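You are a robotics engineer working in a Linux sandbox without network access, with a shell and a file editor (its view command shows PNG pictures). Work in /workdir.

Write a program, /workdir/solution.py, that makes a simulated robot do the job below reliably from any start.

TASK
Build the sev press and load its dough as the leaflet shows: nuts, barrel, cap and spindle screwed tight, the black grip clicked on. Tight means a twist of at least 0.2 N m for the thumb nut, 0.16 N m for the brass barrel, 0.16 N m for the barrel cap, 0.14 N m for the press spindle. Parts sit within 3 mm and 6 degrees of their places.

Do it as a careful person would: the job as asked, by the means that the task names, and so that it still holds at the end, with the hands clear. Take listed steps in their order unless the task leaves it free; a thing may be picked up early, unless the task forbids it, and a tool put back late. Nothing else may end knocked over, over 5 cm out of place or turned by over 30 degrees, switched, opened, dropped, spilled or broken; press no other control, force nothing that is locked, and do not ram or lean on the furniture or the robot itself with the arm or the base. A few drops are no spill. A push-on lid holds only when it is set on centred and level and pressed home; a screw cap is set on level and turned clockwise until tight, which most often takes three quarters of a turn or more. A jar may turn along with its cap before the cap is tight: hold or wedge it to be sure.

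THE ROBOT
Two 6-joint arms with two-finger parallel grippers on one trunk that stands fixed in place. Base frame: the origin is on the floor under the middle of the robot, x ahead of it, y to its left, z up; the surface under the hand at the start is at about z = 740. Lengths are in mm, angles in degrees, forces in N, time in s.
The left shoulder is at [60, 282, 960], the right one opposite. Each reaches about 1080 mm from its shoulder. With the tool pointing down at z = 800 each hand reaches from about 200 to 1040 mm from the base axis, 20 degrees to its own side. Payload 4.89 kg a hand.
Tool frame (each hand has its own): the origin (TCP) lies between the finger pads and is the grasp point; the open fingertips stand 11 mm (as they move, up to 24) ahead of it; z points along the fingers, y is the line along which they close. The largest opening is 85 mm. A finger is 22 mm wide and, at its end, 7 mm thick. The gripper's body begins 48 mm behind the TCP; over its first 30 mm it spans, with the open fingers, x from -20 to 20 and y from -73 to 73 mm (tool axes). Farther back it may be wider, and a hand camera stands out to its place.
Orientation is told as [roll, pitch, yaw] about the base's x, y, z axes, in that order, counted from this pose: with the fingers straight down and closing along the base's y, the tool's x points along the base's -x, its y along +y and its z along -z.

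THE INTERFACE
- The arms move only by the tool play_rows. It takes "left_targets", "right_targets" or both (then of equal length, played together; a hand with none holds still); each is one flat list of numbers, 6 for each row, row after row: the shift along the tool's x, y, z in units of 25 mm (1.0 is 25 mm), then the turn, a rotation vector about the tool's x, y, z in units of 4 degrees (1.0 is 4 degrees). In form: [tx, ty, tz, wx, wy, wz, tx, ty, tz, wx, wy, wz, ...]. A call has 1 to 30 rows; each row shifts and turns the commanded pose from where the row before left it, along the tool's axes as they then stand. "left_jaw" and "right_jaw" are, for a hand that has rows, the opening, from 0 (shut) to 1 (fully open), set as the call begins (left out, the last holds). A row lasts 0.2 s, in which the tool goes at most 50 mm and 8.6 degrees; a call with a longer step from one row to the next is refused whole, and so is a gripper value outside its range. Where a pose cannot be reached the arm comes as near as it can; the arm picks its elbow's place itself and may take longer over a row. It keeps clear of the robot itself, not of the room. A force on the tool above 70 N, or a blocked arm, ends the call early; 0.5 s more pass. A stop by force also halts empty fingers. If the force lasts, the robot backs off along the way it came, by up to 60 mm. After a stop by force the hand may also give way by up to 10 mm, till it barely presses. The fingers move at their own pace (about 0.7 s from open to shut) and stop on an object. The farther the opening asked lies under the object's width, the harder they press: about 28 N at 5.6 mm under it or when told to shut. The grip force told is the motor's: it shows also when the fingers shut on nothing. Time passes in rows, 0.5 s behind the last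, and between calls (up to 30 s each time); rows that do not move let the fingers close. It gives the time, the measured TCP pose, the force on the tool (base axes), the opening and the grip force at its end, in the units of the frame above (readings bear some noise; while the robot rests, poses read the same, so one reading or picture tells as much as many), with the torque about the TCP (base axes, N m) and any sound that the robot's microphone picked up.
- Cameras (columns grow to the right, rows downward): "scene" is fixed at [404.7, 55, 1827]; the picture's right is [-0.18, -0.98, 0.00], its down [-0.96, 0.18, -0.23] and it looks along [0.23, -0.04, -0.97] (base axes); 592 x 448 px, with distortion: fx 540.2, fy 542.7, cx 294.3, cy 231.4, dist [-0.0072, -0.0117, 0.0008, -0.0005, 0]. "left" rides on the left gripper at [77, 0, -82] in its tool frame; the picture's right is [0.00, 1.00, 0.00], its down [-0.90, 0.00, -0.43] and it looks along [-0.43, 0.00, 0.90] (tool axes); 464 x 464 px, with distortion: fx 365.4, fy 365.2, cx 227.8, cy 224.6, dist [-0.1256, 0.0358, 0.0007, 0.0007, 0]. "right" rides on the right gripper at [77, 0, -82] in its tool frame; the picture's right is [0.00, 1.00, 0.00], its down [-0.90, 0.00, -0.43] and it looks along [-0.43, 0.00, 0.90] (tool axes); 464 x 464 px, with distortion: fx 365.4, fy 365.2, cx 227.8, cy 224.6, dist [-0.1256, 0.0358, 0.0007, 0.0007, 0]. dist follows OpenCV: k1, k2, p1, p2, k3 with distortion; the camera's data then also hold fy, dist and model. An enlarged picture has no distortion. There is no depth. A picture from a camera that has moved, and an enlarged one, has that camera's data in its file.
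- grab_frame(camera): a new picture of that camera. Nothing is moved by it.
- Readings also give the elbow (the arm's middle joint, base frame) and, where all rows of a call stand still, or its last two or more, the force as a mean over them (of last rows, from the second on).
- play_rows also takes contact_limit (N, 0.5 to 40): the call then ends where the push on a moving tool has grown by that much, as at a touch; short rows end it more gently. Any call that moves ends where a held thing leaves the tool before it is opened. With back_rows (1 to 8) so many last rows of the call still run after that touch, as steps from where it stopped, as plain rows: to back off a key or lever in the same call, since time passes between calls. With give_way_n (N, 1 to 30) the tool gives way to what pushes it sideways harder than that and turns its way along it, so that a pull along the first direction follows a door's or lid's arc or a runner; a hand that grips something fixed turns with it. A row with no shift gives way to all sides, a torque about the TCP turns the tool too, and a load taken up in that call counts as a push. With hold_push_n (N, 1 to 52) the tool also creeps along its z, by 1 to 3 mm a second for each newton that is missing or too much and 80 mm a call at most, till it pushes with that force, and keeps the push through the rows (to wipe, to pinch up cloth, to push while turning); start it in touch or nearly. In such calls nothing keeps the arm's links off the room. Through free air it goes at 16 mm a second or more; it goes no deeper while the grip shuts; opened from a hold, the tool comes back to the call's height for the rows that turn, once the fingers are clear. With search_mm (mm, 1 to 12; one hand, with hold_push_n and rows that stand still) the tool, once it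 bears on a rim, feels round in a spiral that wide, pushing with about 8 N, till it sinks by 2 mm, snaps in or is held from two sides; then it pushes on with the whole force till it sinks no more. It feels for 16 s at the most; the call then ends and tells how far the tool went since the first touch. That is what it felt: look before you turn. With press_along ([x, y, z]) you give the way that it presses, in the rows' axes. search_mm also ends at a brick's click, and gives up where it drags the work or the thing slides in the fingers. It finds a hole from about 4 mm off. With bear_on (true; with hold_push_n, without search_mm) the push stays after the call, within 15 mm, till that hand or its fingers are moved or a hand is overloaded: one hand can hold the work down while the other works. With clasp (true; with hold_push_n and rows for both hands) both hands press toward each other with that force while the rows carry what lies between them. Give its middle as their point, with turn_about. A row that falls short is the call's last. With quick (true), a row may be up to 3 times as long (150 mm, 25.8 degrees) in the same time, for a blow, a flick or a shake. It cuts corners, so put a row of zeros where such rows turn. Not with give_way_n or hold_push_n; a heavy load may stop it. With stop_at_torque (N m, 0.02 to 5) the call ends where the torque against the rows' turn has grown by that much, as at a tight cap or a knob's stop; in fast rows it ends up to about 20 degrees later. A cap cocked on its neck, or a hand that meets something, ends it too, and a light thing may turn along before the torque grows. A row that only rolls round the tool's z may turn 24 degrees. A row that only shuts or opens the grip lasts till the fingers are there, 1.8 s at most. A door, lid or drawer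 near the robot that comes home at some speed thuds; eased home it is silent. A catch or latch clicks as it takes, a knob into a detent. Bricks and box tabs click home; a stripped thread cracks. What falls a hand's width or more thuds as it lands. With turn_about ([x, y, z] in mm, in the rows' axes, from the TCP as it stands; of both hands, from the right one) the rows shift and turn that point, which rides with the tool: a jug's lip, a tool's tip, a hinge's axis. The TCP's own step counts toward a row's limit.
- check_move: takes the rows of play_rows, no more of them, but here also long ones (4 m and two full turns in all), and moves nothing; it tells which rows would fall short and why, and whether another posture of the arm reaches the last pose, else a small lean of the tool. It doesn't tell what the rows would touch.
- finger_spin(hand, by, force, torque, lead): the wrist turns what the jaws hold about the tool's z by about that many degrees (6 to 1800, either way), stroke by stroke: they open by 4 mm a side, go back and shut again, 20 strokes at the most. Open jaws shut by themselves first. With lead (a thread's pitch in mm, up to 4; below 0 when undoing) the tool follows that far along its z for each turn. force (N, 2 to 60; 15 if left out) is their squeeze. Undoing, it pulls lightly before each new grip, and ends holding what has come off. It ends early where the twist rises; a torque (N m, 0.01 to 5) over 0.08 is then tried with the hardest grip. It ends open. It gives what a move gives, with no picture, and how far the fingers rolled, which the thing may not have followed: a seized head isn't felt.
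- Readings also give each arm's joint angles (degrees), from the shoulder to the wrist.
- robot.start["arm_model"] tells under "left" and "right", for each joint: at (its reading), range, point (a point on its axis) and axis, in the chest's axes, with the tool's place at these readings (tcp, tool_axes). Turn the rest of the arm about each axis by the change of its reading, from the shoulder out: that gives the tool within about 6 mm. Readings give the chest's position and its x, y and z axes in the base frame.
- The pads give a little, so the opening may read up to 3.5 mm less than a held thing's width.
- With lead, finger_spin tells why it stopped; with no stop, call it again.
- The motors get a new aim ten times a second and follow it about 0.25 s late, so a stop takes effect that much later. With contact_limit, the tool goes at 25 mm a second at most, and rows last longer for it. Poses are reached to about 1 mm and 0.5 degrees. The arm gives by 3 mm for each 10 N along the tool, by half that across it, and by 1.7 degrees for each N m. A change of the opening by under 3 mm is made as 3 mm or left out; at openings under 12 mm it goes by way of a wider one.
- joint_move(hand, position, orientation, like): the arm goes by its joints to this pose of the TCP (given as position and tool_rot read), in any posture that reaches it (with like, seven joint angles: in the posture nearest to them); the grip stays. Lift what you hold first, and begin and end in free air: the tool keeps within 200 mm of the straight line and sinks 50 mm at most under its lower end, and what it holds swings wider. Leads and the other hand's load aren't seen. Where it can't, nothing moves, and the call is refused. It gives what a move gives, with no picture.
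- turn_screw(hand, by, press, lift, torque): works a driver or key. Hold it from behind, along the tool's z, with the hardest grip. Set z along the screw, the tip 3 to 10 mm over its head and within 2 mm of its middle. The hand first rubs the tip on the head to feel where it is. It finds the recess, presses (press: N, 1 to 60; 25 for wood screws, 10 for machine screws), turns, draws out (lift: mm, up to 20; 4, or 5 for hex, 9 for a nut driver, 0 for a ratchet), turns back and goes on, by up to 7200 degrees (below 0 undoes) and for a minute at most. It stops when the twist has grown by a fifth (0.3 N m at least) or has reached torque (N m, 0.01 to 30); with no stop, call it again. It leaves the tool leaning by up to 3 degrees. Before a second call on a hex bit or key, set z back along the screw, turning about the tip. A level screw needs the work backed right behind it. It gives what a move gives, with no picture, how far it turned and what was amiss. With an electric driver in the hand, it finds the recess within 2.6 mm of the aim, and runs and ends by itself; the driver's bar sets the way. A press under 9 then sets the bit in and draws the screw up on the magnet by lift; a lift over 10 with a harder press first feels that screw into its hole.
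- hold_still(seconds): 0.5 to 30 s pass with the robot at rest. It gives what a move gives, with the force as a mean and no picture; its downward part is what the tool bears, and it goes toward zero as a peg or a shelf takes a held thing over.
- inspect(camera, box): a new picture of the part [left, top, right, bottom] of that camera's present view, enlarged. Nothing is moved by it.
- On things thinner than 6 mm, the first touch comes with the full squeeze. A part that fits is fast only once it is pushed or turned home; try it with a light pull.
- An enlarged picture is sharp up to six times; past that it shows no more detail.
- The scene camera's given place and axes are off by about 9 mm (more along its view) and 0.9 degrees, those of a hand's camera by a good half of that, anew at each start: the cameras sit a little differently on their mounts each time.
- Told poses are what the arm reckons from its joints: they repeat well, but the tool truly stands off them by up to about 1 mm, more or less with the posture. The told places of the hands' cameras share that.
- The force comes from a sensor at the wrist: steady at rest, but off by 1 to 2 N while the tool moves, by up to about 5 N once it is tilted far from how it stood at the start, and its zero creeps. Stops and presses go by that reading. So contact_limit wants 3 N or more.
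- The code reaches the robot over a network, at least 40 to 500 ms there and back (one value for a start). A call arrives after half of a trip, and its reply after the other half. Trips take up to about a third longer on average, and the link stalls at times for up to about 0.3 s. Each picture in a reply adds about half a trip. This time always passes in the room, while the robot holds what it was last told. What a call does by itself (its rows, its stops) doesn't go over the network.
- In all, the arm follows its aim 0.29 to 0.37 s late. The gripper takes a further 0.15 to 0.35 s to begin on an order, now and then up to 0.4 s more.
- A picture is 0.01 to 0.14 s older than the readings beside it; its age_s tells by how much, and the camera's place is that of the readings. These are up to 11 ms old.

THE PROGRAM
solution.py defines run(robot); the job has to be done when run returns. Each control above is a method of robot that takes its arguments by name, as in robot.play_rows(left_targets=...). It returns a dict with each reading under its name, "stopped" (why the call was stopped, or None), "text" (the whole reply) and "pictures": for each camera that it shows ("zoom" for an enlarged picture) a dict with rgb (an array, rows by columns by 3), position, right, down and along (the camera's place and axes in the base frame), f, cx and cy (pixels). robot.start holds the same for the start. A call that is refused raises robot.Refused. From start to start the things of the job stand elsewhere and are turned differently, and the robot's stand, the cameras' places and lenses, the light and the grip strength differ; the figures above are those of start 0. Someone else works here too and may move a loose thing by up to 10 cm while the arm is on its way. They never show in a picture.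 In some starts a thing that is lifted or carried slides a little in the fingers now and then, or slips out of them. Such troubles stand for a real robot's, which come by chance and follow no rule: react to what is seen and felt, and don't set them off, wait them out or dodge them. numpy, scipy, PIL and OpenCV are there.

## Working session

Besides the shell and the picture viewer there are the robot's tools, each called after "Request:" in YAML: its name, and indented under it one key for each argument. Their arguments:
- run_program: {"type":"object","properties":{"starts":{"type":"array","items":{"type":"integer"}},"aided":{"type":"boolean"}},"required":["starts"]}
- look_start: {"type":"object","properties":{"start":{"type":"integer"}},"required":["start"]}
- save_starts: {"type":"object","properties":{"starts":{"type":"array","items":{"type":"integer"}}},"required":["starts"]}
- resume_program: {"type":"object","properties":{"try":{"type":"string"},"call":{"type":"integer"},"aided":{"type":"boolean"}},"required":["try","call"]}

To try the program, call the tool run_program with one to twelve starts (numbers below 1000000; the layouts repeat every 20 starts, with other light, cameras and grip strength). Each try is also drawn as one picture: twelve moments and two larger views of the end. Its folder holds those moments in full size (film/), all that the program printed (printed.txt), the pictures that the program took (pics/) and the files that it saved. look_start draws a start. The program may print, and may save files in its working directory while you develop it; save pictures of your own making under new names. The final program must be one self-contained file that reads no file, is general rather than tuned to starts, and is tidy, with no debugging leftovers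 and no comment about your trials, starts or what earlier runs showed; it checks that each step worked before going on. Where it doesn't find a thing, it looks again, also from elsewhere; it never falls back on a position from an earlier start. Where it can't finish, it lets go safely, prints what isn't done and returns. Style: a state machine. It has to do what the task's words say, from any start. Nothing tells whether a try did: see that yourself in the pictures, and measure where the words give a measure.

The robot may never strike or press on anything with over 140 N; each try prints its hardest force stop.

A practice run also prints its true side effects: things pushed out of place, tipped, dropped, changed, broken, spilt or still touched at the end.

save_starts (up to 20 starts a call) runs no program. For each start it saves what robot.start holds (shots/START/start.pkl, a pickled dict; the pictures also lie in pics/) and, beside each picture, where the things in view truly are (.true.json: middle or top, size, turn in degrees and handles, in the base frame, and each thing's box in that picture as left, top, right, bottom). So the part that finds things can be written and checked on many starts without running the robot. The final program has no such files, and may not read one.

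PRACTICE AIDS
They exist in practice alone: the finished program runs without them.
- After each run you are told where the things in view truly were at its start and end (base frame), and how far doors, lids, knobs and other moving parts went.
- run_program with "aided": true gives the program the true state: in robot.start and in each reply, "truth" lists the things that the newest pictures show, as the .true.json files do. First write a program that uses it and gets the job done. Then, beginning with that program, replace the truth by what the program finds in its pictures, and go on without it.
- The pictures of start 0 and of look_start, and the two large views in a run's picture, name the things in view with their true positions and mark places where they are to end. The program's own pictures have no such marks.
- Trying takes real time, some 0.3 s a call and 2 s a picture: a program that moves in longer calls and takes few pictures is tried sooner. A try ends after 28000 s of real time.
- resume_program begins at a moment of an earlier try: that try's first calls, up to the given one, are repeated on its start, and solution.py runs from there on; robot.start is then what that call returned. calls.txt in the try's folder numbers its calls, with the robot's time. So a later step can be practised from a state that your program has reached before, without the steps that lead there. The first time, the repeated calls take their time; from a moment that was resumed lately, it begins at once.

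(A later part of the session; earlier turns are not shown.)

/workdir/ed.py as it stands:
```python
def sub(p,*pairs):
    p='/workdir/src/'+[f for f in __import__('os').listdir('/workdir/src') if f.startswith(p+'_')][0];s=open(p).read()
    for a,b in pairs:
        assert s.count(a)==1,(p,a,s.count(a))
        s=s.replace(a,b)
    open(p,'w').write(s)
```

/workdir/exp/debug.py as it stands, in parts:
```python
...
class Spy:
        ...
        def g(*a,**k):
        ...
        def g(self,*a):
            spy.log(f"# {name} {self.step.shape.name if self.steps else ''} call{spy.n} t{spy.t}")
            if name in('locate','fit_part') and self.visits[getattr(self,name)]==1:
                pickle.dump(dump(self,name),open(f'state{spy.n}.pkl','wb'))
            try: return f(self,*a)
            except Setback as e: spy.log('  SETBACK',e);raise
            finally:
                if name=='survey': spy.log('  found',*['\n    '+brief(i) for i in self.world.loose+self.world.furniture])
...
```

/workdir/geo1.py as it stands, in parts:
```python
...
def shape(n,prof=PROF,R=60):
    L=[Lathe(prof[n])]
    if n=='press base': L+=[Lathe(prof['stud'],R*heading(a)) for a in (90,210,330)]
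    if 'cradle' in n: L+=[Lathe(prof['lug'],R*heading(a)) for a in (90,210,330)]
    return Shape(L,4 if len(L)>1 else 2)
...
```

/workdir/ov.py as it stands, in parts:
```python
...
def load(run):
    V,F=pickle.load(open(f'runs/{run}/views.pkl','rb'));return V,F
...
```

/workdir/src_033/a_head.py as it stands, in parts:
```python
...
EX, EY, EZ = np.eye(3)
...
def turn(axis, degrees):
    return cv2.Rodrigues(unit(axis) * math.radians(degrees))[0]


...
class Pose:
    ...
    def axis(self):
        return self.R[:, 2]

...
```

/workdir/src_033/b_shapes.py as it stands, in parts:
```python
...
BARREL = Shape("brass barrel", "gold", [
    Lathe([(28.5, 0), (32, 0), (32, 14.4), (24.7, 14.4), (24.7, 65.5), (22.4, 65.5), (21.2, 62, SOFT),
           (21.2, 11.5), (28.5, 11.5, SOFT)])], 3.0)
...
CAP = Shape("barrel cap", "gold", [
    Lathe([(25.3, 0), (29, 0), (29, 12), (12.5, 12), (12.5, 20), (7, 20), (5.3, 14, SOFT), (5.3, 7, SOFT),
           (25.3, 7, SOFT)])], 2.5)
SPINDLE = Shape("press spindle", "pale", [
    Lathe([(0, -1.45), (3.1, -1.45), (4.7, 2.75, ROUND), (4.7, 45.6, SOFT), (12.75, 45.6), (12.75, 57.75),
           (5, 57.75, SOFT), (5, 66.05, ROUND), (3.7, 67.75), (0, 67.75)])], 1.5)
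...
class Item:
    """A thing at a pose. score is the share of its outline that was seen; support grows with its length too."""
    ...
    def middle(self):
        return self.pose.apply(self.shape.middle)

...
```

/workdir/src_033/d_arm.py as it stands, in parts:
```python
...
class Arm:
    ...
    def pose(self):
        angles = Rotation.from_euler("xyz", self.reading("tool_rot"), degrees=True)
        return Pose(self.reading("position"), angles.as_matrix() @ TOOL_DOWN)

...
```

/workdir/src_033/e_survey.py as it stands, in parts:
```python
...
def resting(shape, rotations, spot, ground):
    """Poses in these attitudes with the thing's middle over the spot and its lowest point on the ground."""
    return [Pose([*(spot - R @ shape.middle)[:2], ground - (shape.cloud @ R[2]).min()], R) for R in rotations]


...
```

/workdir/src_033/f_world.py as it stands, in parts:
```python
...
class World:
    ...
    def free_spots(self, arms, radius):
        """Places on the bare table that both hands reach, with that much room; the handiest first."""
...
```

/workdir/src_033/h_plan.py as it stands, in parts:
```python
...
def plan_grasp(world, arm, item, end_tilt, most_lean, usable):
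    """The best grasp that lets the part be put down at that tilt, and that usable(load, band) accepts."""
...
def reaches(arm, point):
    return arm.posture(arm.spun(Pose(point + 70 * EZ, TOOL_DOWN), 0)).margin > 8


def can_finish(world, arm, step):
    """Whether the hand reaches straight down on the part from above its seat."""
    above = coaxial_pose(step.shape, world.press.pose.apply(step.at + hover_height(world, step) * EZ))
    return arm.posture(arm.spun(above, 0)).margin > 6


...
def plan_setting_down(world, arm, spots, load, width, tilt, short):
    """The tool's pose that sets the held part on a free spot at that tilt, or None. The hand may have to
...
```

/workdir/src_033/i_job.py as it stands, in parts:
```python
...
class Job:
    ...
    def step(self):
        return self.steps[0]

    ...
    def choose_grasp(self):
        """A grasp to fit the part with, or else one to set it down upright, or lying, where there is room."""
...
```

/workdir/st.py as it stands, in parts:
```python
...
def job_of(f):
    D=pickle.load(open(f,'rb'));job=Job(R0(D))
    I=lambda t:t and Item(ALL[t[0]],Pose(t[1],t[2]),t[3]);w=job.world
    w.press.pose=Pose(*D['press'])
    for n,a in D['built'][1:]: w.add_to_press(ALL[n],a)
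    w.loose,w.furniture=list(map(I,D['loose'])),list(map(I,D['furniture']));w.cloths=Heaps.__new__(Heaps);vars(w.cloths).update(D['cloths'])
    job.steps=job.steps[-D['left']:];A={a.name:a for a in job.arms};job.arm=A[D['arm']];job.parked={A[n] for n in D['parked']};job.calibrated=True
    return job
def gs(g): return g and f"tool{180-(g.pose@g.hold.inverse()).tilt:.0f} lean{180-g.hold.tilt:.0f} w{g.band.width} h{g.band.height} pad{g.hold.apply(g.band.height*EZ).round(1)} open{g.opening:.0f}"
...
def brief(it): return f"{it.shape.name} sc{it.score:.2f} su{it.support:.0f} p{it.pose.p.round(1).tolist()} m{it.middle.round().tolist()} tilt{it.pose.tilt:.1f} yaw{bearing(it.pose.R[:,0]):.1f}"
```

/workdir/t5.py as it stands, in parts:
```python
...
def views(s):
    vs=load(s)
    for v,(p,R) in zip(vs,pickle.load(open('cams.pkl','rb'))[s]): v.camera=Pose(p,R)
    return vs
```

```bash
cd /workdir; cat src/h_plan.py; cat st.py
```

```text
# ---------------------------------------------------------------- the leaflet's steps, and plans for them

Thread = collections.namedtuple("Thread", "pitch turns tight")
Band = collections.namedtuple("Band", "width height depth")  # where the pads take a part, and how deep at best
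Grasp = collections.namedtuple("Grasp", "pose hold band opening")


class Step:
    """A part to fit. Heights are those of its foot over the table: entry is where it first meets its seat,
    rest where it sits when only set on, home where it ends. lean is how far the hand may lean from the
    part's axis, drop how far the part may slide home by itself, and over the unfastened part below it."""

    def __init__(self, shape, seat, entry, rest, home=None, at=(0, 0, 0), lean=0, drop=0.0, thread=None, over=None):
        self.shape, self.seat, self.at = shape, seat, np.array(at, float)
        self.entry, self.rest, self.home = entry, rest, home or rest
        self.lean, self.drop, self.thread, self.over = lean, drop, thread, over


STEPS = [
    Step(DISH, BASE, 16, 12, drop=3),
    *[Step(SLEEVE, BASE, 68, 12, at=at, lean=60, drop=30, over=DISH) for at in STUDS],
    Step(CRADLE, BASE, 68, 54, drop=3, over=DISH),
    *[Step(NUT, BASE, 68, 68, 62, at=at, thread=Thread(1.25, 4, 0.2)) for at in STUDS],
    Step(DIE, CRADLE, 68, 62, drop=3),
    Step(BARREL, CRADLE, 74, 69, 63, thread=Thread(3, 2, 0.16), over=DIE),
    Step(DOUGH, BARREL, 128.5, 65, drop=47),
    Step(PISTON, BARREL, 128.5, 103, drop=19),
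    Step(CAP, BARREL, 128.5, 128, 121.5, thread=Thread(3, 2, 0.16)),
    Step(SPINDLE, CAP, 143.5, 140, 126, lean=65, thread=Thread(4, 3.5, 0.14)),
    Step(GRIP, SPINDLE, 194, 185, 184, lean=10)]

BANDS = {
    DISH: [Band(74, 18, 6)], SLEEVE: [Band(18, 33, 9), Band(18, 21, 9)],
    CRADLE: [Band(68, 5, 3.3), Band(56, 11.6, 2.4)], NUT: [Band(25.8, 9.5, 5)],
    DIE: [Band(48.8, 9.5, 2.6), Band(48.8, 4, 3)],
    BARREL: [Band(49.4, 48, 10), Band(49.4, 34, 10)], DOUGH: [Band(38, 30, 6), Band(38, 19, 9)],
    PISTON: [Band(41, 16.5, 4), Band(41, 11, 6)], CAP: [Band(58, 7, 5), Band(25, 17, 4)],
    SPINDLE: [Band(25.4, 51.5, 5), Band(10, 32, 5), Band(10, 63.5, 4), Band(10, 16, 5)], GRIP: [Band(55, 19, 8)]}
APPROACH, RELEASE_ROOM = 35.0, 9.0


def cheapest(options, further_cost):
    """Of (cost, option) pairs, the option that costs least in all; None if all cost infinitely much."""
    best, least = None, np.inf
    for cost, option in sorted(options, key=lambda pair: pair[0]):
        if cost > least - 0.7:
            break
        total = cost + further_cost(option)
        if total < least:
            best, least = option, total
    return best


def posture_cost(arm, pose, spin):
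    posture = arm.posture(pose)
    if posture.margin < 4 or any(pose.near(missed, 60, 14) for missed in arm.missed):
        return np.inf
    return max(30 - posture.margin, 0) / 8 + abs(posture.spin - spin) / 120 + max(abs(posture.spin) - 150, 0) / 5


def backed_off(pose, distance):
    return pose.moved(-distance * pose.axis)


def coaxial_pose(shape, foot):
    """The tool straight over an upright part, ready to take it."""
    band = BANDS[shape][0]
    return Pose(foot + (band.height - band.depth + fingertip_lead(band.width)) * EZ, TOOL_DOWN)


def stances(item):
    """The poses that fit what was seen: a round part has no yaw, and some have no right end."""
    shape, axis = item.shape, item.pose.axis
    if shape.period:
        return [item.pose]
    axes = [end for end in (axis, -axis) if end[2] > -0.4] if shape in REVERSIBLE else [axis]
    return [Pose(item.middle - end * shape.height / 2, turn(EZ, bearing(end)) @ turn(EY, angle_between(end, EZ)))
            for end in axes]


def pad_spots(band, lean):
    """Where on the pads a part may be taken, as (cost, depth, aside). Across its axis it needs more depth."""
    across = min(abs(lean), 180 - abs(lean))
    depths = [band.depth] + [depth for depth in (6, 3, 2, 1) if depth < band.depth - 0.9 and across < 25 * depth + 30]
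    return [(band.depth - depth + 0.3 * abs(aside), depth, aside)
            for depth in depths for aside in ((0, -4, 4, -6.5, 6.5) if across else (0,))]


def plan_grasp(world, arm, item, end_tilt, most_lean, usable):
    """The best grasp that lets the part be put down at that tilt, and that usable(load, band) accepts."""
    shape, options, verdicts, spin = item.shape, [], {}, arm.spin
    leans = [lean for lean in (*range(-150, 151, 10), -135, 135) if abs(abs(lean) - end_tilt) <= most_lean]
    for pose, lean, side in itertools.product(stances(item), leans, range(0, 360, 15)):
        R = turn(EZ, side) @ turn(EY, lean) @ TOOL_DOWN
        tool = Pose(item.middle + 10 * EZ, pose.R @ R)
        if tool.tilt < 122 or abs(tool.R[2, 1]) > 0.55:
            continue
        cost = 0.003 * ((180 - tool.tilt) ** 2 + (abs(lean) - end_tilt) ** 2) + posture_cost(arm, tool, spin)
        for rank, band in enumerate(BANDS[shape] if np.isfinite(cost) else []):
            tipping = 0.8 * abs(band.height - shape.height / 2) if shape is DOUGH and abs(lean) > 20 else 0
            for (extra, depth, aside), room in itertools.product(pad_spots(band, lean), (14, 8)):
                hold = Pose([aside, 0, fingertip_lead(band.width) - depth]) @ Pose(band.height * EZ, R).inverse()
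                grasp = Grasp(pose, hold, band, min(band.width + room, FULL_OPENING))
                kind = band, lean, depth, aside, side if shape is CRADLE else 0
                options.append((cost + 4 * rank + tipping + extra + (14 - room) / 3, (grasp, kind)))

    def further_cost(option):
        grasp, kind = option
        load, tool = Item(shape, grasp.hold), grasp.pose @ grasp.hold.inverse()
        if kind not in verdicts and load.distance(hand_balls(round(grasp.band.width + 3))[:, :3]).min() < 0:
            verdicts[kind] = False
        if verdicts.get(kind) is False:
            return np.inf
        shut = world.clearance(arm, [tool], grasp.band.width, but=item)
        if shut < 0.4:
            return np.inf
        wide = world.clearance(arm, [backed_off(tool, back) for back in (0, 10, 22, APPROACH)], grasp.opening)
        if wide < 0.8:
            return np.inf
        if kind not in verdicts:
            verdicts[kind] = bool(usable(load, grasp.band))
        return 2 * max(5 - wide, 0) + 3 * max(1.5 - shut, 0) if verdicts[kind] else np.inf

    best = cheapest(options, further_cost)
    return best and best[0]


def least_lift(world, arm, tool, width, most):
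    """How far above that pose the hand has to stop, to hold and to open. None if that is more than most."""
    def gap(lift):
        return min(world.clearance(arm, [tool.moved(lift * EZ)], opening)
                   for opening in (width, min(width + RELEASE_ROOM, FULL_OPENING)))

    lift, room = most, gap(most)
    if room < 0.4:
        return None
    while lift > 0:
        lower = max(lift - max(room - 0.5, 0.5), 0)
        room = gap(lower)
        if room < 0.4:
            break
        lift = lower
    return lift


def hover_height(world, step):
    """From here the camera sees past the part in the hand to its seat."""
    return max(step.entry + min(12 + 1.2 * step.shape.radius, 42), world.press.shape.height + 20)


def perches(step):
    """Where on the press, in its own frame, the part may have come to rest after a fall."""
    on_base = [56 * heading(angle) + 10 * EZ for angle in range(0, 360, 45)]
    return [step.at + step.rest * EZ, step.at + step.entry * EZ, 14 * EZ, *on_base]


def first_turn(load):
    """How far a part is turned to start its thread; a leaning hand has less room for that."""
    return 90 if load.pose.tilt > 170 else 45


def reaches(arm, point):
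    return arm.posture(arm.spun(Pose(point + 70 * EZ, TOOL_DOWN), 0)).margin > 8


def can_finish(world, arm, step):
    """Whether the hand reaches straight down on the part from above its seat."""
    above = coaxial_pose(step.shape, world.press.pose.apply(step.at + hover_height(world, step) * EZ))
    return arm.posture(arm.spun(above, 0)).margin > 6


def plan_fitting(world, arm, step, load, width):
    """The tool's pose with the held part over its seat, or None if this hand cannot fit it so."""
    if not can_finish(world, arm, step):
        return None
    foot, hover, spin = world.press.pose.apply(step.at + step.rest * EZ), hover_height(world, step), arm.spin
    options = []
    for yaw in range(0, 360, 120 if step.shape is CRADLE else 15):
        turns = np.linspace(0, first_turn(load), 4) if step.thread else [0]
        tools = [Pose(foot, turn(EZ, yaw - turned) @ world.press.pose.R) @ load.pose.inverse() for turned in turns]
        above = tools[0].moved((hover - step.rest) * EZ)
        spins = [arm.posture(tool).spin for tool in tools]
        if np.ptp(spins) < 180:
            options.append((posture_cost(arm, above, spin), (above, tools)))

    def further_cost(option):
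        above, tools = option
        lift = least_lift(world, arm, tools[0], width, step.drop)
        if lift is None or world.clearance(arm, [above], width) < FREE_AIR:
            return np.inf
        poses = [tool.moved(lift * EZ) for tool in tools]
        poses += [backed_off(poses[-1], back) for back in (15, APPROACH)]
        room = world.clearance(arm, poses, min(width + RELEASE_ROOM, FULL_OPENING))
        return 0.2 * lift + 0.6 * max(5 - room, 0) * (lift < 1) if room > 0.4 else np.inf

    best = cheapest([option for option in options if np.isfinite(option[0])], further_cost)
    return best and best[0]


def resting_tilts(shape):
    """The tilts at which a part may be set down, the more useful first. A flat part that is stood on its rim
    falls the right way up; the cap is top-heavy, and has to lean farther for that."""
    if shape is SPINDLE:
        return [79]
    return [0, 65, 67] if shape is CAP else [0, 90 if shape.can_lie else 72]


def topples(shape, tilt):
    return not shape.can_lie and 20 < tilt < 160


def plan_setting_down(world, arm, spots, load, width, tilt, short):
    """The tool's pose that sets the held part on a free spot at that tilt, or None. The hand may have to
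    stop that much short of the pose."""
    pitch = min(np.arange(-70, 71.0), key=lambda pitch: 0.05 * abs(pitch) + abs(
        angle_between(tool_rotation(0, pitch) @ load.pose.axis, EZ) - tilt))
    options, spin = [], arm.spin
    for (rank, spot), yaw in itertools.product(enumerate(spots[:8:2]), range(0, 360, 30)):
        tool = Pose(R=tool_rotation(yaw, pitch))
        part = Item(load.shape, tool @ load.pose)
        tool = tool.moved(spot - [*part.middle[:2], part.lowest])
        if abs(part.pose.tilt - tilt) < 6:
            turned_away = 5 * load.shape.can_lie * part.pose.axis[0]  # it is taken anew from its top end
            options.append((rank + turned_away + posture_cost(arm, tool.moved(20 * EZ), spin), tool))

    def further_cost(tool):
        lift = least_lift(world, arm, tool, width, short + 8 * topples(load.shape, tilt))
        if lift is None:
            return np.inf
        withdrawn = backed_off(tool.moved(lift * EZ), APPROACH)
        free = world.clearance(arm, [tool.moved(40 * EZ), withdrawn.moved(40 * EZ)], FULL_OPENING) > FREE_AIR
        return lift if free and world.clearance(arm, [withdrawn], FULL_OPENING) > 3 else np.inf

    return cheapest([option for option in options if np.isfinite(option[0])], further_cost)
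exec(open('data.py').read())
ALL={s.name:s for s in list(globals().values()) if isinstance(s,Shape)}
class R0:
    def __init__(s,D): s.start={**D['readings'],**D['start'],'pictures':D['lens']}
def job_of(f):
    D=pickle.load(open(f,'rb'));job=Job(R0(D))
    I=lambda t:t and Item(ALL[t[0]],Pose(t[1],t[2]),t[3]);w=job.world
    w.press.pose=Pose(*D['press'])
    for n,a in D['built'][1:]: w.add_to_press(ALL[n],a)
    w.loose,w.furniture=list(map(I,D['loose'])),list(map(I,D['furniture']));w.cloths=Heaps.__new__(Heaps);vars(w.cloths).update(D['cloths'])
    job.steps=job.steps[-D['left']:];A={a.name:a for a in job.arms};job.arm=A[D['arm']];job.parked={A[n] for n in D['parked']};job.calibrated=True
    return job
def gs(g): return g and f"tool{180-(g.pose@g.hold.inverse()).tilt:.0f} lean{180-g.hold.tilt:.0f} w{g.band.width} h{g.band.height} pad{g.hold.apply(g.band.height*EZ).round(1)} open{g.opening:.0f}"
exec(open('ov.py').read().split("if __name__")[0].split('\n',1)[1])
def brief(it): return f"{it.shape.name} sc{it.score:.2f} su{it.support:.0f} p{it.pose.p.round(1).tolist()} m{it.middle.round().tolist()} tilt{it.pose.tilt:.1f} yaw{bearing(it.pose.R[:,0]):.1f}"
```

```bash
cd /workdir; grep -n "^#\|SETBACK\|FAULT\|> grasp\|examine" runs/033_start190/log.txt | sed -n '/barrel cap/,$p' | cut -c1-220 | head -70
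```

```text
696:# locate barrel cap call551 t1215.9
699:  > examine.recognise v[553, 555] barrel cap sc0.81 su187 p[640.4, -186.2, 750.1] tilt0.1 yaw0.0 TRUE [640.0, -185.0, 759.0] tilt0 z[749.0, 769.0]
700:# pick barrel cap call555 t1223.8
701:  > grasp tool0 lean0 Band(width=58, height=7, depth=5) pad[ 0.   0.  14.2] open72
708:# fit_part barrel cap call560 t1235.5
709:  FAULT drop at 10/13
713:  SETBACK injected drop
714:# recover barrel cap call563 t1243.2
720:# survey barrel cap call568 t1252.2
748:# search_press barrel cap call593 t1286.3
752:  > examine.recognise v[596, 598] barrel cap sc0.37 su21 p[743.3, 92.3, 776.8] tilt169.1 yaw179.0
753:# locate barrel cap call598 t1327.4
757:  > examine.recognise v[601, 603] barrel cap sc0.66 su127 p[749.0, 1.4, 762.7] tilt170.4 yaw179.5 TRUE [748.0, 4.0, 752.0] tilt171 z[736.0, 767.0]
758:# pick barrel cap call603 t1348.7
759:  > grasp None
760:  > grasp None
761:  > grasp None
762:  > grasp None
763:  SETBACK there is no way to take it
764:# recover barrel cap call603 t1348.7
767:# survey barrel cap call605 t1369.5
795:# locate barrel cap call630 t1401.8
799:  > examine.recognise v[633, 635] barrel cap sc0.67 su132 p[748.9, 1.6, 762.4] tilt171.3 yaw179.9 TRUE [748.0, 4.0, 752.0] tilt171 z[736.0, 767.0]
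800:# pick barrel cap call635 t1440.7
801:  > grasp None
802:  > grasp None
803:  > grasp None
804:  > grasp None
805:  SETBACK there is no way to take it
806:# recover barrel cap call635 t1440.7
809:# survey barrel cap call637 t1461.9
837:# search_press barrel cap call662 t1494.2
841:  > examine.recognise v[665, 667] barrel cap sc0.34 su21 p[782.4, 88.6, 777.6] tilt88.3 yaw88.6
842:# locate barrel cap call667 t1534.8
845:  > examine.recognise v[669, 671] barrel cap sc0.23 su-26 p[734.8, -18.8, 790.9] tilt71.6 yaw-28.3
846:  SETBACK it is not where it was seen
847:# recover barrel cap call671 t1550.3
850:# survey barrel cap call673 t1560.2
878:# search_press barrel cap call698 t1591.8
882:  > examine.recognise v[701, 703] barrel cap sc0.18 su21 p[761.0, 64.6, 781.1] tilt90.0 yaw55.6
883:# locate barrel cap call703 t1630.7
886:  > examine.recognise v[705, 707] barrel cap sc0.67 su131 p[748.8, 1.3, 762.6] tilt170.7 yaw180.0 TRUE [748.0, 4.0, 752.0] tilt171 z[736.0, 767.0]
887:# pick barrel cap call707 t1647.5
888:  > grasp None
889:  > grasp None
890:  > grasp None
891:  > grasp None
892:  SETBACK there is no way to take it
893:# recover barrel cap call707 t1647.5
896:# survey barrel cap call709 t1667.2
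923:# search_press barrel cap call734 t1700.7
927:  > examine.recognise v[737, 739] barrel cap sc0.37 su22 p[745.3, 92.9, 784.1] tilt161.6 yaw-3.0
928:# locate barrel cap call739 t1739.7
929:  SETBACK it is not in sight
930:# recover barrel cap call739 t1739.7
933:# survey barrel cap call741 t1754.4
961:# locate barrel cap call766 t1785.8
965:  > examine.recognise v[769, 771] barrel cap sc0.65 su113 p[748.6, 1.3, 762.4] tilt170.5 yaw-90.0 TRUE [748.0, 4.0, 752.0] tilt171 z[736.0, 767.0]
966:# pick barrel cap call771 t1826.1
967:  > grasp None
968:  > grasp None
969:  > grasp None
970:  > grasp None
971:  SETBACK there is no way to take it
972:# recover barrel cap call771 t1826.1
975:# survey barrel cap call773 t1842.2
1003:# search_press barrel cap call798 t1874.3
1007:  > examine.recognise v[801, 803] barrel cap sc0.42 su30 p[738.5, 96.0, 783.0] tilt20.0 yaw1.4
1008:# locate barrel cap call803 t1916.9
1012:  > examine.recognise v[806, 808] barrel cap sc0.67 su131 p[748.9, 1.4, 762.3] tilt170.8 yaw-90.0 TRUE [748.0, 4.0, 752.0] tilt171 z[736.0, 767.0]
```

```bash
cd /workdir; ls runs/033_start187/*.pkl runs/033_start190/*.pkl | tr '\n' ' '; cat > t49.py <<'E'
exec(open('st.py').read())
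import time
job=job_of(sorted(glob.glob('runs/033_start187/state*.pkl'),key=lambda f:int(f.split('state')[-1][:-4]))[-1])
w=job.world;print(job.step.shape.name,[brief(i) for i in w.loose])
part=[i for i in w.loose if i.shape is BARREL][0]
def lying(mid,b,tilt=99):
    R=turn(EZ,b)@turn(EY,tilt);return resting(BARREL,[R],np.array([*mid,0.]),740)[0]
print([s[:2].round().tolist() for s in w.free_spots(job.arms,BARREL.reach)[:8:2]])
for mid in ((413,100),(440,100),(470,100)):
  for b in range(0,360,45):
    out=[]
    for arm in job.arms:
        job.arm=arm;part.pose=lying(mid,b);job.part=part;t=time.time()
        try: g,n=job.choose_grasp();out.append(gs(g)[:24]+' '+n.__name__)
        except Setback as e: out.append(str(e))
    print(mid,b,out)
E
OMP_NUM_THREADS=1 timeout 500 python t49.py
```

```text
runs/033_start187/state102.pkl runs/033_start187/state115.pkl runs/033_start187/state124.pkl runs/033_start187/state136.pkl runs/033_start187/state145.pkl runs/033_start187/state158.pkl runs/033_start187/state167.pkl runs/033_start187/state204.pkl runs/033_start187/state215.pkl runs/033_start187/state254.pkl runs/033_start187/state264.pkl runs/033_start187/state382.pkl runs/033_start187/state392.pkl runs/033_start187/state436.pkl runs/033_start187/state446.pkl runs/033_start187/state45.pkl runs/033_start187/state501.pkl runs/033_start187/state512.pkl runs/033_start187/state55.pkl runs/033_start187/state93.pkl runs/033_start187/views.pkl runs/033_start190/state108.pkl runs/033_start190/state121.pkl runs/033_start190/state131.pkl runs/033_start190/state142.pkl runs/033_start190/state151.pkl runs/033_start190/state164.pkl runs/033_start190/state173.pkl runs/033_start190/state213.pkl runs/033_start190/state225.pkl runs/033_start190/state262.pkl runs/033_start190/state271.pkl runs/033_start190/state311.pkl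 runs/033_start190/state321.pkl runs/033_start190/state45.pkl runs/033_start190/state453.pkl runs/033_start190/state463.pkl runs/033_start190/state485.pkl runs/033_start190/state517.pkl runs/033_start190/state529.pkl runs/033_start190/state539.pkl runs/033_start190/state55.pkl runs/033_start190/state551.pkl runs/033_start190/state560.pkl runs/033_start190/state67.pkl runs/033_start190/state76.pkl runs/033_start190/state99.pkl runs/033_start190/views.pkl brass barrel ['barrel cap sc0.68 su0 p[563.7, -174.7, 750.5] m[563.0, -175.0, 760.0] tilt1.5 yaw-0.1', 'black hand grip sc0.69 su0 p[376.7, -216.7, 738.8] m[377.0, -216.0, 752.0] tilt1.5 yaw23.0', 'dough roll sc0.60 su0 p[644.6, -166.3, 786.2] m[644.0, -166.0, 767.0] tilt179.4 yaw-180.0', 'steel die sc0.40 su0 p[626.4, -95.5, 756.6] m[626.0, -95.0, 762.0] tilt9.5 yaw-0.0', 'white piston sc0.36 su0 p[703.3, 18.1, 756.5] m[696.0, 26.0, 758.0] tilt80.8 yaw100.1', 'press spindle sc0.35 su0 p[710.5, -107.9, 753.2] m[710.0, -74.0, 755.0] tilt87.6 yaw17.3']Traceback (most recent call last):
  File "/workdir/t49.py", line 5, in <module>
    part=[i for i in w.loose if i.shape is BARREL][0]
         ~~~~~~~~~~~~~~~~~~~~~~~~~~~~~~~~~~~~~~~~~^^^
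IndexError: list index out of range
```

```bash
cd /workdir; cat src/d_arm.py; sed -n '/^BARREL/,/^DOUGH/p;/^CAP/,/^SPINDLE/p' src/b_shapes.py; sed -n '/^def hand_balls/,/^class/p' src/*.py | head -40
```

```text
# ---------------------------------------------------------------- arms

UPPER_ARM, FOREARM, WRIST_ASIDE, WRIST_AHEAD, TOOL_LENGTH = 425.0, 392.2, 133.5, 100.0, 242.0
CAMERA_AT, CAMERA_LOOKS = np.array([77.0, 0.0, -81.0]), unit([-0.43, 0.0, 0.903])
FULL_OPENING, SPIN_LIMIT = 85.0, 166.0
ROW_SHIFT, ROW_TURN, ROW_ROLL, MOST_ROWS = 48.0, 8.4, 23.8, 30
STILL = np.zeros(6)


class Setback(Exception):
    """A step did not go as it should; the state machine decides what to do about it."""


class Posture:
    """The arm's swing about its column, and the wrist's nod, lean and spin (degrees)."""

    def __init__(self, angles, joints, margin):
        self.angles, self.joints, self.margin = np.array(angles), joints, margin

    @property
    def spin(self):
        return self.angles[3]


def wrist_rotation(angles):
    swung, nod, lean, spin = angles
    return turn(EZ, swung) @ turn(EY, nod) @ turn(EX, lean) @ turn(EZ, spin) @ TOOL_DOWN


def rolls(degrees, rate=ROW_ROLL):
    """Rows that turn the tool about its own axis; clockwise, seen from behind it, if positive."""
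    count = math.ceil(abs(degrees) / rate)
    return [np.array([0, 0, 0, 0, 0, degrees / count]) for _ in range(count)]


class Arm:
    def __init__(self, robot, name, readings):
        self.robot, self.name, self.readings = robot, name, readings
        self.side = 1 if name == "left" else -1
        model = robot.start["arm_model"][name]
        self.column = np.array(model["point"][0]) + robot.start["chest position"]
        self.lens = robot.start["pictures"][name]
        self.mount = np.zeros(6)
        self.load = None  # the item in the fingers, its pose given in the tool's frame
        self.heard = ""
        self.missed = []  # poses that the arm did not get to, or where a grasp came to nothing

    # What the arm knows of itself

    def reading(self, key):
        return self.readings[f"{self.name}_{key}"]

    @property
    def pose(self):
        angles = Rotation.from_euler("xyz", self.reading("tool_rot"), degrees=True)
        return Pose(self.reading("position"), angles.as_matrix() @ TOOL_DOWN)

    @property
    def opening(self):
        return self.reading("gripper_width")

    @property
    def spin(self):
        return self.posture(self.pose).spin

    @property
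    def twist(self):
        """The torque against a clockwise turn, seen from above."""
        return self.reading("ft_torque")[2]

    @property
    def held(self):
        return Item(self.load.shape, self.pose @ self.load.pose)

    def posture(self, pose):
        """The arm's posture at that pose; its margin is negative where the pose is out of reach."""
        wrist = pose.p - TOOL_LENGTH * pose.axis - self.column
        out = max(math.hypot(wrist[0], wrist[1]), WRIST_ASIDE + 1)
        swung = bearing(wrist) + self.side * math.degrees(math.asin(WRIST_ASIDE / out))
        local = turn(EZ, -swung) @ pose.R @ TOOL_DOWN
        nod = math.atan2(local[0, 2], local[2, 2])
        lean = -math.degrees(math.asin(np.clip(local[1, 2], -1, 1)))
        spin = math.degrees(math.atan2(local[1, 0], local[1, 1]))
        joint = wrist - WRIST_AHEAD * (heading(swung) * math.cos(nod) - EZ * math.sin(nod))
        ahead, nod = joint @ heading(swung), math.degrees(nod)
        stretch = math.hypot(ahead, joint[2])
        joints = self.column + np.array([joint, joint + self.side * WRIST_ASIDE * heading(swung - 90)])
        within_range = min(UPPER_ARM + FOREARM - 6 - stretch, stretch - 190, out - WRIST_ASIDE - 60, 72 - abs(lean),
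                           50 - nod, nod + 90, 50 if abs(spin) < SPIN_LIMIT + 3 else -1)
        clear_of_itself = min(56 - self.side * lean, joints[:, 0].min() - 100, max(nod + 52, ahead - 235))
        return Posture((swung, nod, lean, spin), joints, min(within_range, clear_of_itself))

    def spun(self, pose, spin):
        """That pose, turned about the tool's axis till the wrist stands at that spin."""
        return Pose(pose.p, wrist_rotation([*self.posture(pose).angles[:3], spin]))

    def line(self, start, goal, shift=ROW_SHIFT):
        """Poses from start to goal, one a row. The TCP goes straight; spin that is left over comes last."""
        a, b = self.posture(start).angles, self.posture(goal).angles
        count = max(1, math.ceil(np.linalg.norm(goal.p - start.p) / shift))
        steady = np.clip(a[3] - (b[0] - a[0]), -SPIN_LIMIT, SPIN_LIMIT)
        left_over = b[3] - steady - np.clip(b[3] - steady, -7 * count, 7 * count)
        b[3] -= left_over
        while True:
            poses = [Pose(start.p + t * (goal.p - start.p), wrist_rotation(a + t * (b - a)))
                     for t in np.arange(1, count + 1) / count]
            most = max(np.linalg.norm(rotvec(p.R.T @ q.R)) for p, q in zip([start] + poses, poses))
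            if most <= ROW_TURN:
                break
            count = max(count + 1, int(count * most / ROW_TURN))
        for row in rolls(-left_over):
            poses.append(poses[-1] @ Pose(R=turn(EZ, row[5])))
        return poses

    # Moving

    def call(self, control, **arguments):
        reply = getattr(self.robot, control)(**arguments)
        self.readings.update(reply)
        self.heard += str(reply.get("heard", ""))
        return reply

    def targets(self, rows):
        """Rows of (shift in mm, turn in degrees) as the robot takes them."""
        return {f"{self.name}_targets": (np.array(rows) / ([25] * 3 + [4] * 3)).round(5).ravel().tolist()}

    def play(self, rows, opening=None, **options):
        """Plays the rows. Returns why they were stopped, or None."""
        if opening is not None:
            options[f"{self.name}_jaw"] = float(np.clip(opening / FULL_OPENING, 0, 1))
        for first in range(0, len(rows), MOST_ROWS):
            stopped = self.call("play_rows", **self.targets(rows[first:first + MOST_ROWS]), **options)["stopped"]
            if stopped:
                return stopped
        return None

    def rows_through(self, poses):
        steps = [a.inverse() @ b for a, b in zip([self.pose] + poses, poses)]
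        return [np.r_[step.p, rotvec(step.R)] for step in steps]

    def follow(self, poses, opening=None, **options):
        """Goes through the poses, and goes on after a stop for a load that has only wobbled in the fingers."""
        for _ in range(4):
            stopped = self.play(self.rows_through(poses), opening, **options)
            if not (stopped and "left the tool" in stopped and self.holds()):
                break
            ways = [self.pose.inverse() @ pose for pose in poses]
            nearest = np.argmin([np.linalg.norm(np.r_[way.p, rotvec(way.R)]) for way in ways])
            poses = self.line(self.pose, poses[nearest], 10) + poses[nearest + 1:]
        return stopped

    def move(self, goal, opening=None, shift=ROW_SHIFT, **options):
        return self.follow(self.line(self.pose, goal, shift), opening, **options)

    def creep(self, goal, slack=2.5, limit=4.0):
        """Goes straight and slowly, the last bit slowest, and stops at a touch. Returns the way that is left."""
        left = np.inf
        while left > slack:
            way = goal.p - self.pose.p
            length = np.linalg.norm(way)
            marks = np.r_[np.arange(0, min(length, 6), 1.5), np.arange(6, length - 0.5, 4.5)][::-1]
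            stopped = self.follow([goal.moved(-mark * unit(way)) for mark in marks], contact_limit=limit)
            left = (goal.p - self.pose.p) @ unit(way)
            if not stopped or length - left < 1.5 or self.load and not self.holds():
                break
        return left

    def settle(self, goal, within=0.5):
        """Moves to a pose close by and takes out what the arm falls short of it."""
        for _ in range(3):
            if self.pose.near(goal, within, within) or self.move(goal, shift=15):
                break

    def set_jaws(self, opening):
        """Drives the fingers till they are at that opening or press on something."""
        for _ in range(4):
            self.play([STILL], opening)
            pressing = self.opening > opening and self.reading("gripper_force") > 8
            if pressing or abs(self.opening - opening) < 2.5:
                break

    def resting_squeeze(self):
        """The grip force once the fingers stand still; on a soft thing they may overshoot and come back."""
        openings, forces = [], []
        while len(forces) < 3 or np.ptp(openings[-3:]) > 0.9 and len(forces) < 10:
            self.play([STILL])
            openings.append(self.opening)
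            forces.append(self.reading("gripper_force"))
        return np.mean(forces[-3:])

    def holds(self):
        """Whether the fingers press on their load. Dough answers faintly, so they feel more than once."""
        for _ in range(3 if self.load else 0):
            if self.opening > 5 and self.reading("gripper_force") > (0.45 if self.load.shape is DOUGH else 8):
                return True
            self.play([STILL])
        return False

    def let_go(self, room):
        """Opens the fingers by that much."""
        opening = min(self.opening + room, FULL_OPENING)
        self.set_jaws(opening)
        if self.opening < opening - 4:
            raise Setback("the fingers do not open")
        self.load = None

    # Looking

    def look(self, point=None, radius=0.0):
        """A picture of the whole view, or enlarged round a ball at that point."""
        rows, columns = self.lens["rgb"].shape[:2]
        box = [0, 0, columns, rows]
        if point is not None:
            camera = self.pose @ Pose(CAMERA_AT, np.c_[EY, np.cross(CAMERA_LOOKS, EY), CAMERA_LOOKS])
            seen = camera.nudged(self.mount).local(point)
            slant = seen[:2] / max(seen[2], 1)
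            pixel = self.lens["f"] * slant * (1 + self.lens["dist"][0] * min(slant @ slant, 0.6))
            half = np.clip(1.1 * self.lens["f"] * radius / max(seen[2], 1), 42, min(rows, columns) / 2)
            middle = np.clip(pixel + [self.lens["cx"], self.lens["cy"]], half, [columns - half, rows - half])
            box = [int(round(v)) for v in (*(middle - half), *(middle + half))]
        return View(self.robot.inspect(camera=self.name, box=box)["pictures"]["zoom"], self)


def move_together(goals):
    """Moves both arms at once, each to its goal, in free air."""
    plans = {arm: arm.rows_through(arm.line(arm.pose, goal)) for arm, goal in goals.items()}
    count = max(map(len, plans.values()))
    for first in range(0, count, MOST_ROWS):
        targets = {}
        for arm, rows in plans.items():
            targets.update(arm.targets((rows + [STILL] * (count - len(rows)))[first:first + MOST_ROWS]))
        next(iter(plans)).call("play_rows", **targets)
BARREL = Shape("brass barrel", "gold", [
    Lathe([(28.5, 0), (32, 0), (32, 14.4), (24.7, 14.4), (24.7, 65.5), (22.4, 65.5), (21.2, 62, SOFT),
           (21.2, 11.5), (28.5, 11.5, SOFT)])], 3.0)
DOUGH = Shape("dough roll", "gold", [
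CAP = Shape("barrel cap", "gold", [
    Lathe([(25.3, 0), (29, 0), (29, 12), (12.5, 12), (12.5, 20), (7, 20), (5.3, 14, SOFT), (5.3, 7, SOFT),
           (25.3, 7, SOFT)])], 2.5)
SPINDLE = Shape("press spindle", "pale", [
def hand_balls(opening):
    """The hand as balls (x, y, z, radius) in the tool's frame."""
    blocks = finger_blocks(opening)
    points = np.vstack([block.surface(4 if k % 3 == 0 else 9) for k, block in enumerate(blocks)])
    return np.vstack([np.c_[points, np.zeros(len(points))], BODY_BALLS])


class World:
```

```bash
cd /workdir; sed -i 's/^part=\[i for i in w.loose if i.shape is BARREL\]\[0\]/part=Item(BARREL,Pose());w.loose.append(part);job.knocked=False/' t49.py; OMP_NUM_THREADS=1 timeout 550 python t49.py | tail -n +2
```

```text
[[420.0, 100.0], [420.0, 60.0], [400.0, 80.0], [400.0, 120.0]]
(413, 100) 0 ['tool9 lean90 w49.4 h48 p set_down', 'tool49 lean50 w49.4 h48  set_down']
(413, 100) 45 ['tool51 lean50 w49.4 h48  set_down', 'tool9 lean90 w49.4 h48 p set_down']
(413, 100) 90 ['tool49 lean50 w49.4 h48  set_down', 'tool49 lean50 w49.4 h48  set_down']
(413, 100) 135 ['tool9 lean90 w49.4 h48 p set_down', 'tool51 lean50 w49.4 h48  set_down']
(413, 100) 180 ['tool9 lean90 w49.4 h48 p set_down', 'tool9 lean90 w49.4 h48 p set_down']
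(413, 100) 225 ['tool51 lean50 w49.4 h48  set_down', 'tool49 lean50 w49.4 h48  set_down']
(413, 100) 270 ['tool49 lean50 w49.4 h48  set_down', 'tool49 lean50 w49.4 h48  set_down']
(413, 100) 315 ['tool9 lean90 w49.4 h48 p set_down', 'tool49 lean50 w49.4 h48  set_down']
(440, 100) 0 ['tool9 lean90 w49.4 h48 p set_down', 'tool49 lean50 w49.4 h34  set_down']
(440, 100) 45 ['tool51 lean50 w49.4 h48  set_down', 'tool9 lean90 w49.4 h48 p set_down']
(440, 100) 90 ['tool49 lean50 w49.4 h48  set_down', 'tool49 lean50 w49.4 h48  set_down']
(440, 100) 135 ['tool56 lean50 w49.4 h48  set_down', 'tool49 lean50 w49.4 h48  set_down']
(440, 100) 180 ['tool9 lean90 w49.4 h48 p set_down', 'tool9 lean90 w49.4 h48 p set_down']
(440, 100) 225 ['tool49 lean50 w49.4 h48  set_down', 'tool49 lean50 w49.4 h48  set_down']
(440, 100) 270 ['tool49 lean50 w49.4 h48  set_down', 'tool49 lean50 w49.4 h48  set_down']
(440, 100) 315 ['tool9 lean90 w49.4 h48 p set_down', 'tool49 lean50 w49.4 h48  set_down']
(470, 100) 0 ['tool9 lean90 w49.4 h48 p set_down', 'tool9 lean90 w49.4 h48 p set_down']
(470, 100) 45 ['tool51 lean50 w49.4 h48  set_down', 'tool9 lean90 w49.4 h48 p set_down']
(470, 100) 90 ['tool49 lean50 w49.4 h48  set_down', 'tool51 lean50 w49.4 h48  set_down']
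(470, 100) 135 ['tool51 lean50 w49.4 h48  set_down', 'tool49 lean50 w49.4 h48  set_down']
(470, 100) 180 ['tool51 lean50 w49.4 h48  set_down', 'tool51 lean50 w49.4 h34  set_down']
(470, 100) 225 ['tool49 lean50 w49.4 h48  set_down', 'tool49 lean50 w49.4 h48  set_down']
(470, 100) 270 ['tool49 lean50 w49.4 h48  set_down', 'tool49 lean50 w49.4 h48  set_down']
(470, 100) 315 ['tool9 lean90 w49.4 h48 p set_down', 'tool49 lean50 w49.4 h48  set_down']
```

```bash
cd /workdir; cat > t50.py <<'E'
exec(open('st.py').read())
import sys
# for parts set down lying on the handiest free spots: which direction lets them be stood up or fitted next
for run in sys.argv[1:]:
  fs=sorted(glob.glob(f'runs/{run}/state*.pkl'),key=lambda f:int(f.split('state')[-1][:-4]));done=set()
  for f in fs:
    job=job_of(f);sh=job.step.shape;w=job.world
    if not sh.can_lie or sh in done: continue
    done.add(sh);w.loose=[i for i in w.loose if i.score>.5];spots=w.free_spots(job.arms,sh.reach)
    part=Item(sh,Pose());w.loose.append(part);job.knocked=False;job.part=part
    tilt={BARREL:99,SPINDLE:79}.get(sh,90)
    for spot in spots[:1]:
      row=''
      for b in range(0,360,45):
        part.pose=resting(sh,[turn(EZ,b)@turn(EY,tilt)],spot,740)[0]
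        arms=sorted(job.arms,key=lambda arm: arm.side*(w.press.pose.p[1]-part.middle[1]))
        able=[a for a in arms if can_finish(w,a,job.step) and reaches(a,part.middle)]
        row+=f' {b}:'
        for arm in able:
            job.arm=arm
            try: g,n=job.choose_grasp();ok=n==job.fit_part or (sh is not SPINDLE and 180-g.hold.tilt<59)
            except Setback as e: ok=False
            row+=arm.name[0].upper() if ok else '-'
      print(run,f'{sh.name:14}',spot[:2],row,flush=True)
E
export OMP_NUM_THREADS=1 OPENBLAS_NUM_THREADS=1; (timeout 500 python t50.py 033_start174 033_start182 033_start183 > v/o1.txt 2>&1 & timeout 500 python t50.py 033_start173 033_start185 033_start196 > v/o2.txt 2>&1; wait); cat v/o1.txt v/o2.txt | sort -k2,3 -s
```

```text
033_start174 brass barrel   [420. -40.]  0:-L 45:-L 90:RL 135:RL 180:-- 225:RL 270:RL 315:R-
033_start182 brass barrel   [420. 140.]  0:R- 45:-L 90:RL 135:R- 180:-- 225:RL 270:RL 315:R-
033_start183 brass barrel   [480. 140.]  0:-- 45:-L 90:RL 135:RL 180:RL 225:RL 270:RL 315:R-
033_start173 brass barrel   [460.   0.]  0:RL 45:-L 90:RL 135:RL 180:RL 225:RL 270:RL 315:R-
033_start185 brass barrel   [500.  80.]  0:R- 45:-L 90:RL 135:RL 180:RL 225:RL 270:RL 315:R-
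033_start196 brass barrel   [500. 160.]  0:-- 45:L- 90:LR 135:LR 180:LR 225:LR 270:LR 315:-R
033_start174 dough roll     [440. -60.]  0:RL 45:RL 90:RL 135:RL 180:RL 225:RL 270:RL 315:RL
033_start182 dough roll     [460. 100.]  0:RL 45:RL 90:RL 135:RL 180:RL 225:RL 270:RL 315:RL
033_start183 dough roll     [500. 160.]  0:LR 45:LR 90:LR 135:LR 180:LR 225:LR 270:LR 315:LR
033_start173 dough roll     [500.  60.]  0:LR 45:LR 90:LR 135:LR 180:LR 225:LR 270:LR 315:LR
033_start185 dough roll     [520. 100.]  0:LR 45:LR 90:LR 135:LR 180:LR 225:LR 270:LR 315:LR
033_start196 dough roll     [520. 160.]  0:LR 45:LR 90:LR 135:LR 180:LR 225:LR 270:LR 315:LR
033_start174 leg sleeve     [440. -40.]  0:RL 45:RL 90:RL 135:RL 180:RL 225:RL 270:RL 315:RL
033_start182 leg sleeve     [460. 100.]  0:RL 45:RL 90:RL 135:RL 180:RL 225:RL 270:RL 315:RL
033_start183 leg sleeve     [500. 160.]  0:LR 45:LR 90:LR 135:LR 180:LR 225:LR 270:LR 315:LR
033_start173 leg sleeve     [500.  60.]  0:LR 45:LR 90:LR 135:LR 180:LR 225:LR 270:LR 315:LR
033_start185 leg sleeve     [520. 100.]  0:LR 45:LR 90:LR 135:LR 180:LR 225:LR 270:LR 315:LR
033_start196 leg sleeve     [520. 100.]  0:RL 45:RL 90:RL 135:RL 180:RL 225:RL 270:RL 315:RL
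033_start174 press spindle  [420.   0.]  0:RL 45:RL 90:RL 135:RL 180:RL 225:RL 270:RL 315:RL
033_start182 press spindle  [440. 140.]  0:RL 45:RL 90:RL 135:RL 180:RL 225:RL 270:RL 315:RL
033_start183 press spindle  [500. 120.]  0:RL 45:RL 90:RL 135:RL 180:RL 225:RL 270:RL 315:RL
033_start173 press spindle  [480.   0.]  0:RL 45:RL 90:RL 135:RL 180:RL 225:RL 270:RL 315:RL
033_start185 press spindle  [500. 100.]  0:LR 45:LR 90:LR 135:LR 180:LR 225:LR 270:LR 315:LR
033_start196 press spindle  [500. 120.]  0:RL 45:RL 90:RL 135:RL 180:RL 225:RL 270:RL 315:RL
033_start174 thumb nut      [440.   0.]  0:-- 45:RL 90:RL 135:RL 180:-- 225:RL 270:RL 315:RL
033_start182 thumb nut      [460. 160.]  0:-- 45:L- 90:LR 135:-R 180:LR 225:LR 270:LR 315:LR
033_start183 thumb nut      [520. 100.]  0:R- 45:RL 90:RL 135:RL 180:RL 225:RL 270:RL 315:RL
033_start173 thumb nut      [500.   0.]  0:-- 45:RL 90:RL 135:RL 180:RL 225:RL 270:RL 315:RL
033_start185 thumb nut      [520. 100.]  0:-- 45:LR 90:LR 135:LR 180:LR 225:LR 270:LR 315:LR
033_start196 thumb nut      [520. 120.]  0:-- 45:-L 90:RL 135:RL 180:RL 225:RL 270:RL 315:RL
033_start174 white piston   [440. -40.]  0:RL 45:RL 90:RL 135:RL 180:RL 225:RL 270:RL 315:RL
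033_start182 white piston   [460. 100.]  0:RL 45:RL 90:RL 135:RL 180:RL 225:RL 270:RL 315:RL
033_start183 white piston   [500. 160.]  0:LR 45:LR 90:LR 135:LR 180:LR 225:LR 270:LR 315:LR
033_start173 white piston   [500.  60.]  0:LR 45:LR 90:LR 135:LR 180:LR 225:LR 270:LR 315:LR
033_start185 white piston   [520. 100.]  0:LR 45:LR 90:LR 135:LR 180:LR 225:LR 270:LR 315:LR
033_start196 white piston   [520. 140.]  0:LR 45:LR 90:LR 135:LR 180:LR 225:LR 270:LR 315:LR
```

```bash
cd /workdir; python - <<'E'
from ed import sub
sub('h',("""            turned_away = 5 * load.shape.can_lie * part.pose.axis[0]  # it is taken anew from its top end
            options.append((rank + turned_away + posture_cost""","""            lengthwise = 10 * load.shape.can_lie * abs(part.pose.axis[0])  # either hand can stand it up from the side
            options.append((rank + lengthwise + posture_cost"""))
E
cat > t51.py <<'E'
exec(open('st.py').read())
import time
job=job_of('runs/033_start190/state560.pkl');w=job.world;job.knocked=True
print([brief(i) for i in w.loose],w.press.pose.p,[brief(i) for i in w.furniture])
part=Item(CAP,Pose([748.9,1.4,762.4],turn(EZ,180)@turn(EY,170.7)));w.loose.append(part);job.part=part
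V,F=pickle.load(open('runs/033_start190/views.pkl','rb'))
f=[x for x in F if x[1]=='recognise' and x[3]=='barrel cap' and x[6]>.6][1];part.pose=Pose(f[4],f[5]);print(brief(part),part.pose.axis)
spots=w.free_spots(job.arms,CAP.reach)
for arm in job.arms:
  for tilt,most in((0,58),(65,70),(67,70),(180,58),(115,70)):
    t=time.time();g=plan_grasp(w,arm,part,tilt,most,lambda load,band:plan_setting_down(w,arm,spots,load,band.width,tilt,2.5));print(arm.name,tilt,gs(g),round(time.time()-t,1))
  g=plan_grasp(w,arm,part,90,90,lambda l,b:True);print('any',gs(g))
E
OMP_NUM_THREADS=1 python t51.py; ls runs/033_start190/pics | grep -c png; cat ov.py | head -30
```

```text
['black hand grip sc0.66 su0 p[562.2, -224.0, 739.3] m[562.0, -224.0, 752.0] tilt0.9 yaw26.9', 'press spindle sc0.49 su0 p[796.7, -79.5, 755.0] m[776.0, -106.0, 760.0] tilt81.9 yaw-164.2'] [751.26202422  95.19833298 740.30478847] ['board sc0.85 su0 p[731.0, 344.6, 739.8] m[731.0, 345.0, 744.0] tilt0.0 yaw0.1', 'board sc0.78 su0 p[730.4, -186.7, 739.9] m[730.0, -187.0, 744.0] tilt0.0 yaw0.0', 'cradle rails sc1.00 su0 p[731.0, 344.6, 739.8] m[731.0, 345.0, 748.0] tilt0.0 yaw0.1', 'spindle holder sc1.00 su0 p[730.4, -186.7, 739.9] m[730.0, -187.0, 754.0] tilt0.0 yaw0.0', 'leaflet sc1.00 su0 p[892.7, 76.9, 739.8] m[973.0, 80.0, 878.0] tilt30.0 yaw2.0', 'wall sc1.00 su0 p[1073.7, 78.9, 739.8] m[1074.0, 79.0, 865.0] tilt0.0 yaw0.0']
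barrel cap sc1.00 su0 p[749.0, 1.4, 762.7] m[749.0, 3.0, 753.0] tilt170.4 yaw179.5 [ 0.00170534  0.16754403 -0.98586312]
left 0 None 0.0
left 65 None 3.8
left 67 None 4.1
left 180 tool39 lean150 w58 h7 pad[ 0.   0.  14.2] open72 0.5
left 115 tool39 lean150 w58 h7 pad[ 0.   0.  14.2] open72 1.4
any tool39 lean150 w58 h7 pad[ 0.   0.  14.2] open72
right 0 None 0.0
right 65 None 3.1
right 67 None 3.1
right 180 tool39 lean150 w58 h7 pad[ 0.   0.  14.2] open72 0.3
right 115 tool39 lean150 w58 h7 pad[ 0.   0.  14.2] open72 0.4
any tool39 lean150 w58 h7 pad[ 0.   0.  14.2] open72
409
exec(open('data.py').read())
def load(run):
    V,F=pickle.load(open(f'runs/{run}/views.pkl','rb'));return V,F
def view(run,n,V=None):
    V=V or load(run)[0];d=dict(V[n]);d['rgb']=np.array(Image.open(sorted(glob.glob(f'runs/{run}/pics/*_zoom.png'),key=lambda f:int(f.split('/')[-1].split('_')[0]))[sorted(V).index(n)-len(V)]).convert('RGB'))
    v=unpack(d,d['mount']);v.truth=d['truth'];v.n=n;v.w=d['w'];return v
def press_of(f):
    w=World();w.press.pose=Pose(*f[8]) 
    for n,a in f[7][1:]: w.add_to_press(SHAPES[n],a)
    return w
def item_of(f):
    return Item(press_of(f).press.shape if f[3]=='press' else SHAPES[f[3]],Pose(f[4],f[5]),f[6])
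def tag(im,t): cv2.putText(im,t,(4,14),0,.45,(255,255,0),1,cv2.LINE_AA);return im
if __name__=='__main__' and __import__('sys').argv[0]=='ov.py':
    import sys
    ims=[]
    for a in sys.argv[2:]:
        run,ns=a.split(':');V,F=load(run)
        for n in map(int,ns.split(',')):
            v=view(run,n,V);fs=[f for f in F if n in f[2] and f[3]!='press' or f[2][0]==n]
            for f in fs[-2:] or [None]:
                im=overlay(v,[item_of(f)] if f else [],1,press_of(f).fitted if f and f[0]=='check' else ())
                ims.append(tag(im,f'{run[4:]} {n} '+(f'{f[0]}.{f[1]} {f[6]:.2f}' if f else '')))
    grid(ims,int(sys.argv[1]),'v/a.png')
```

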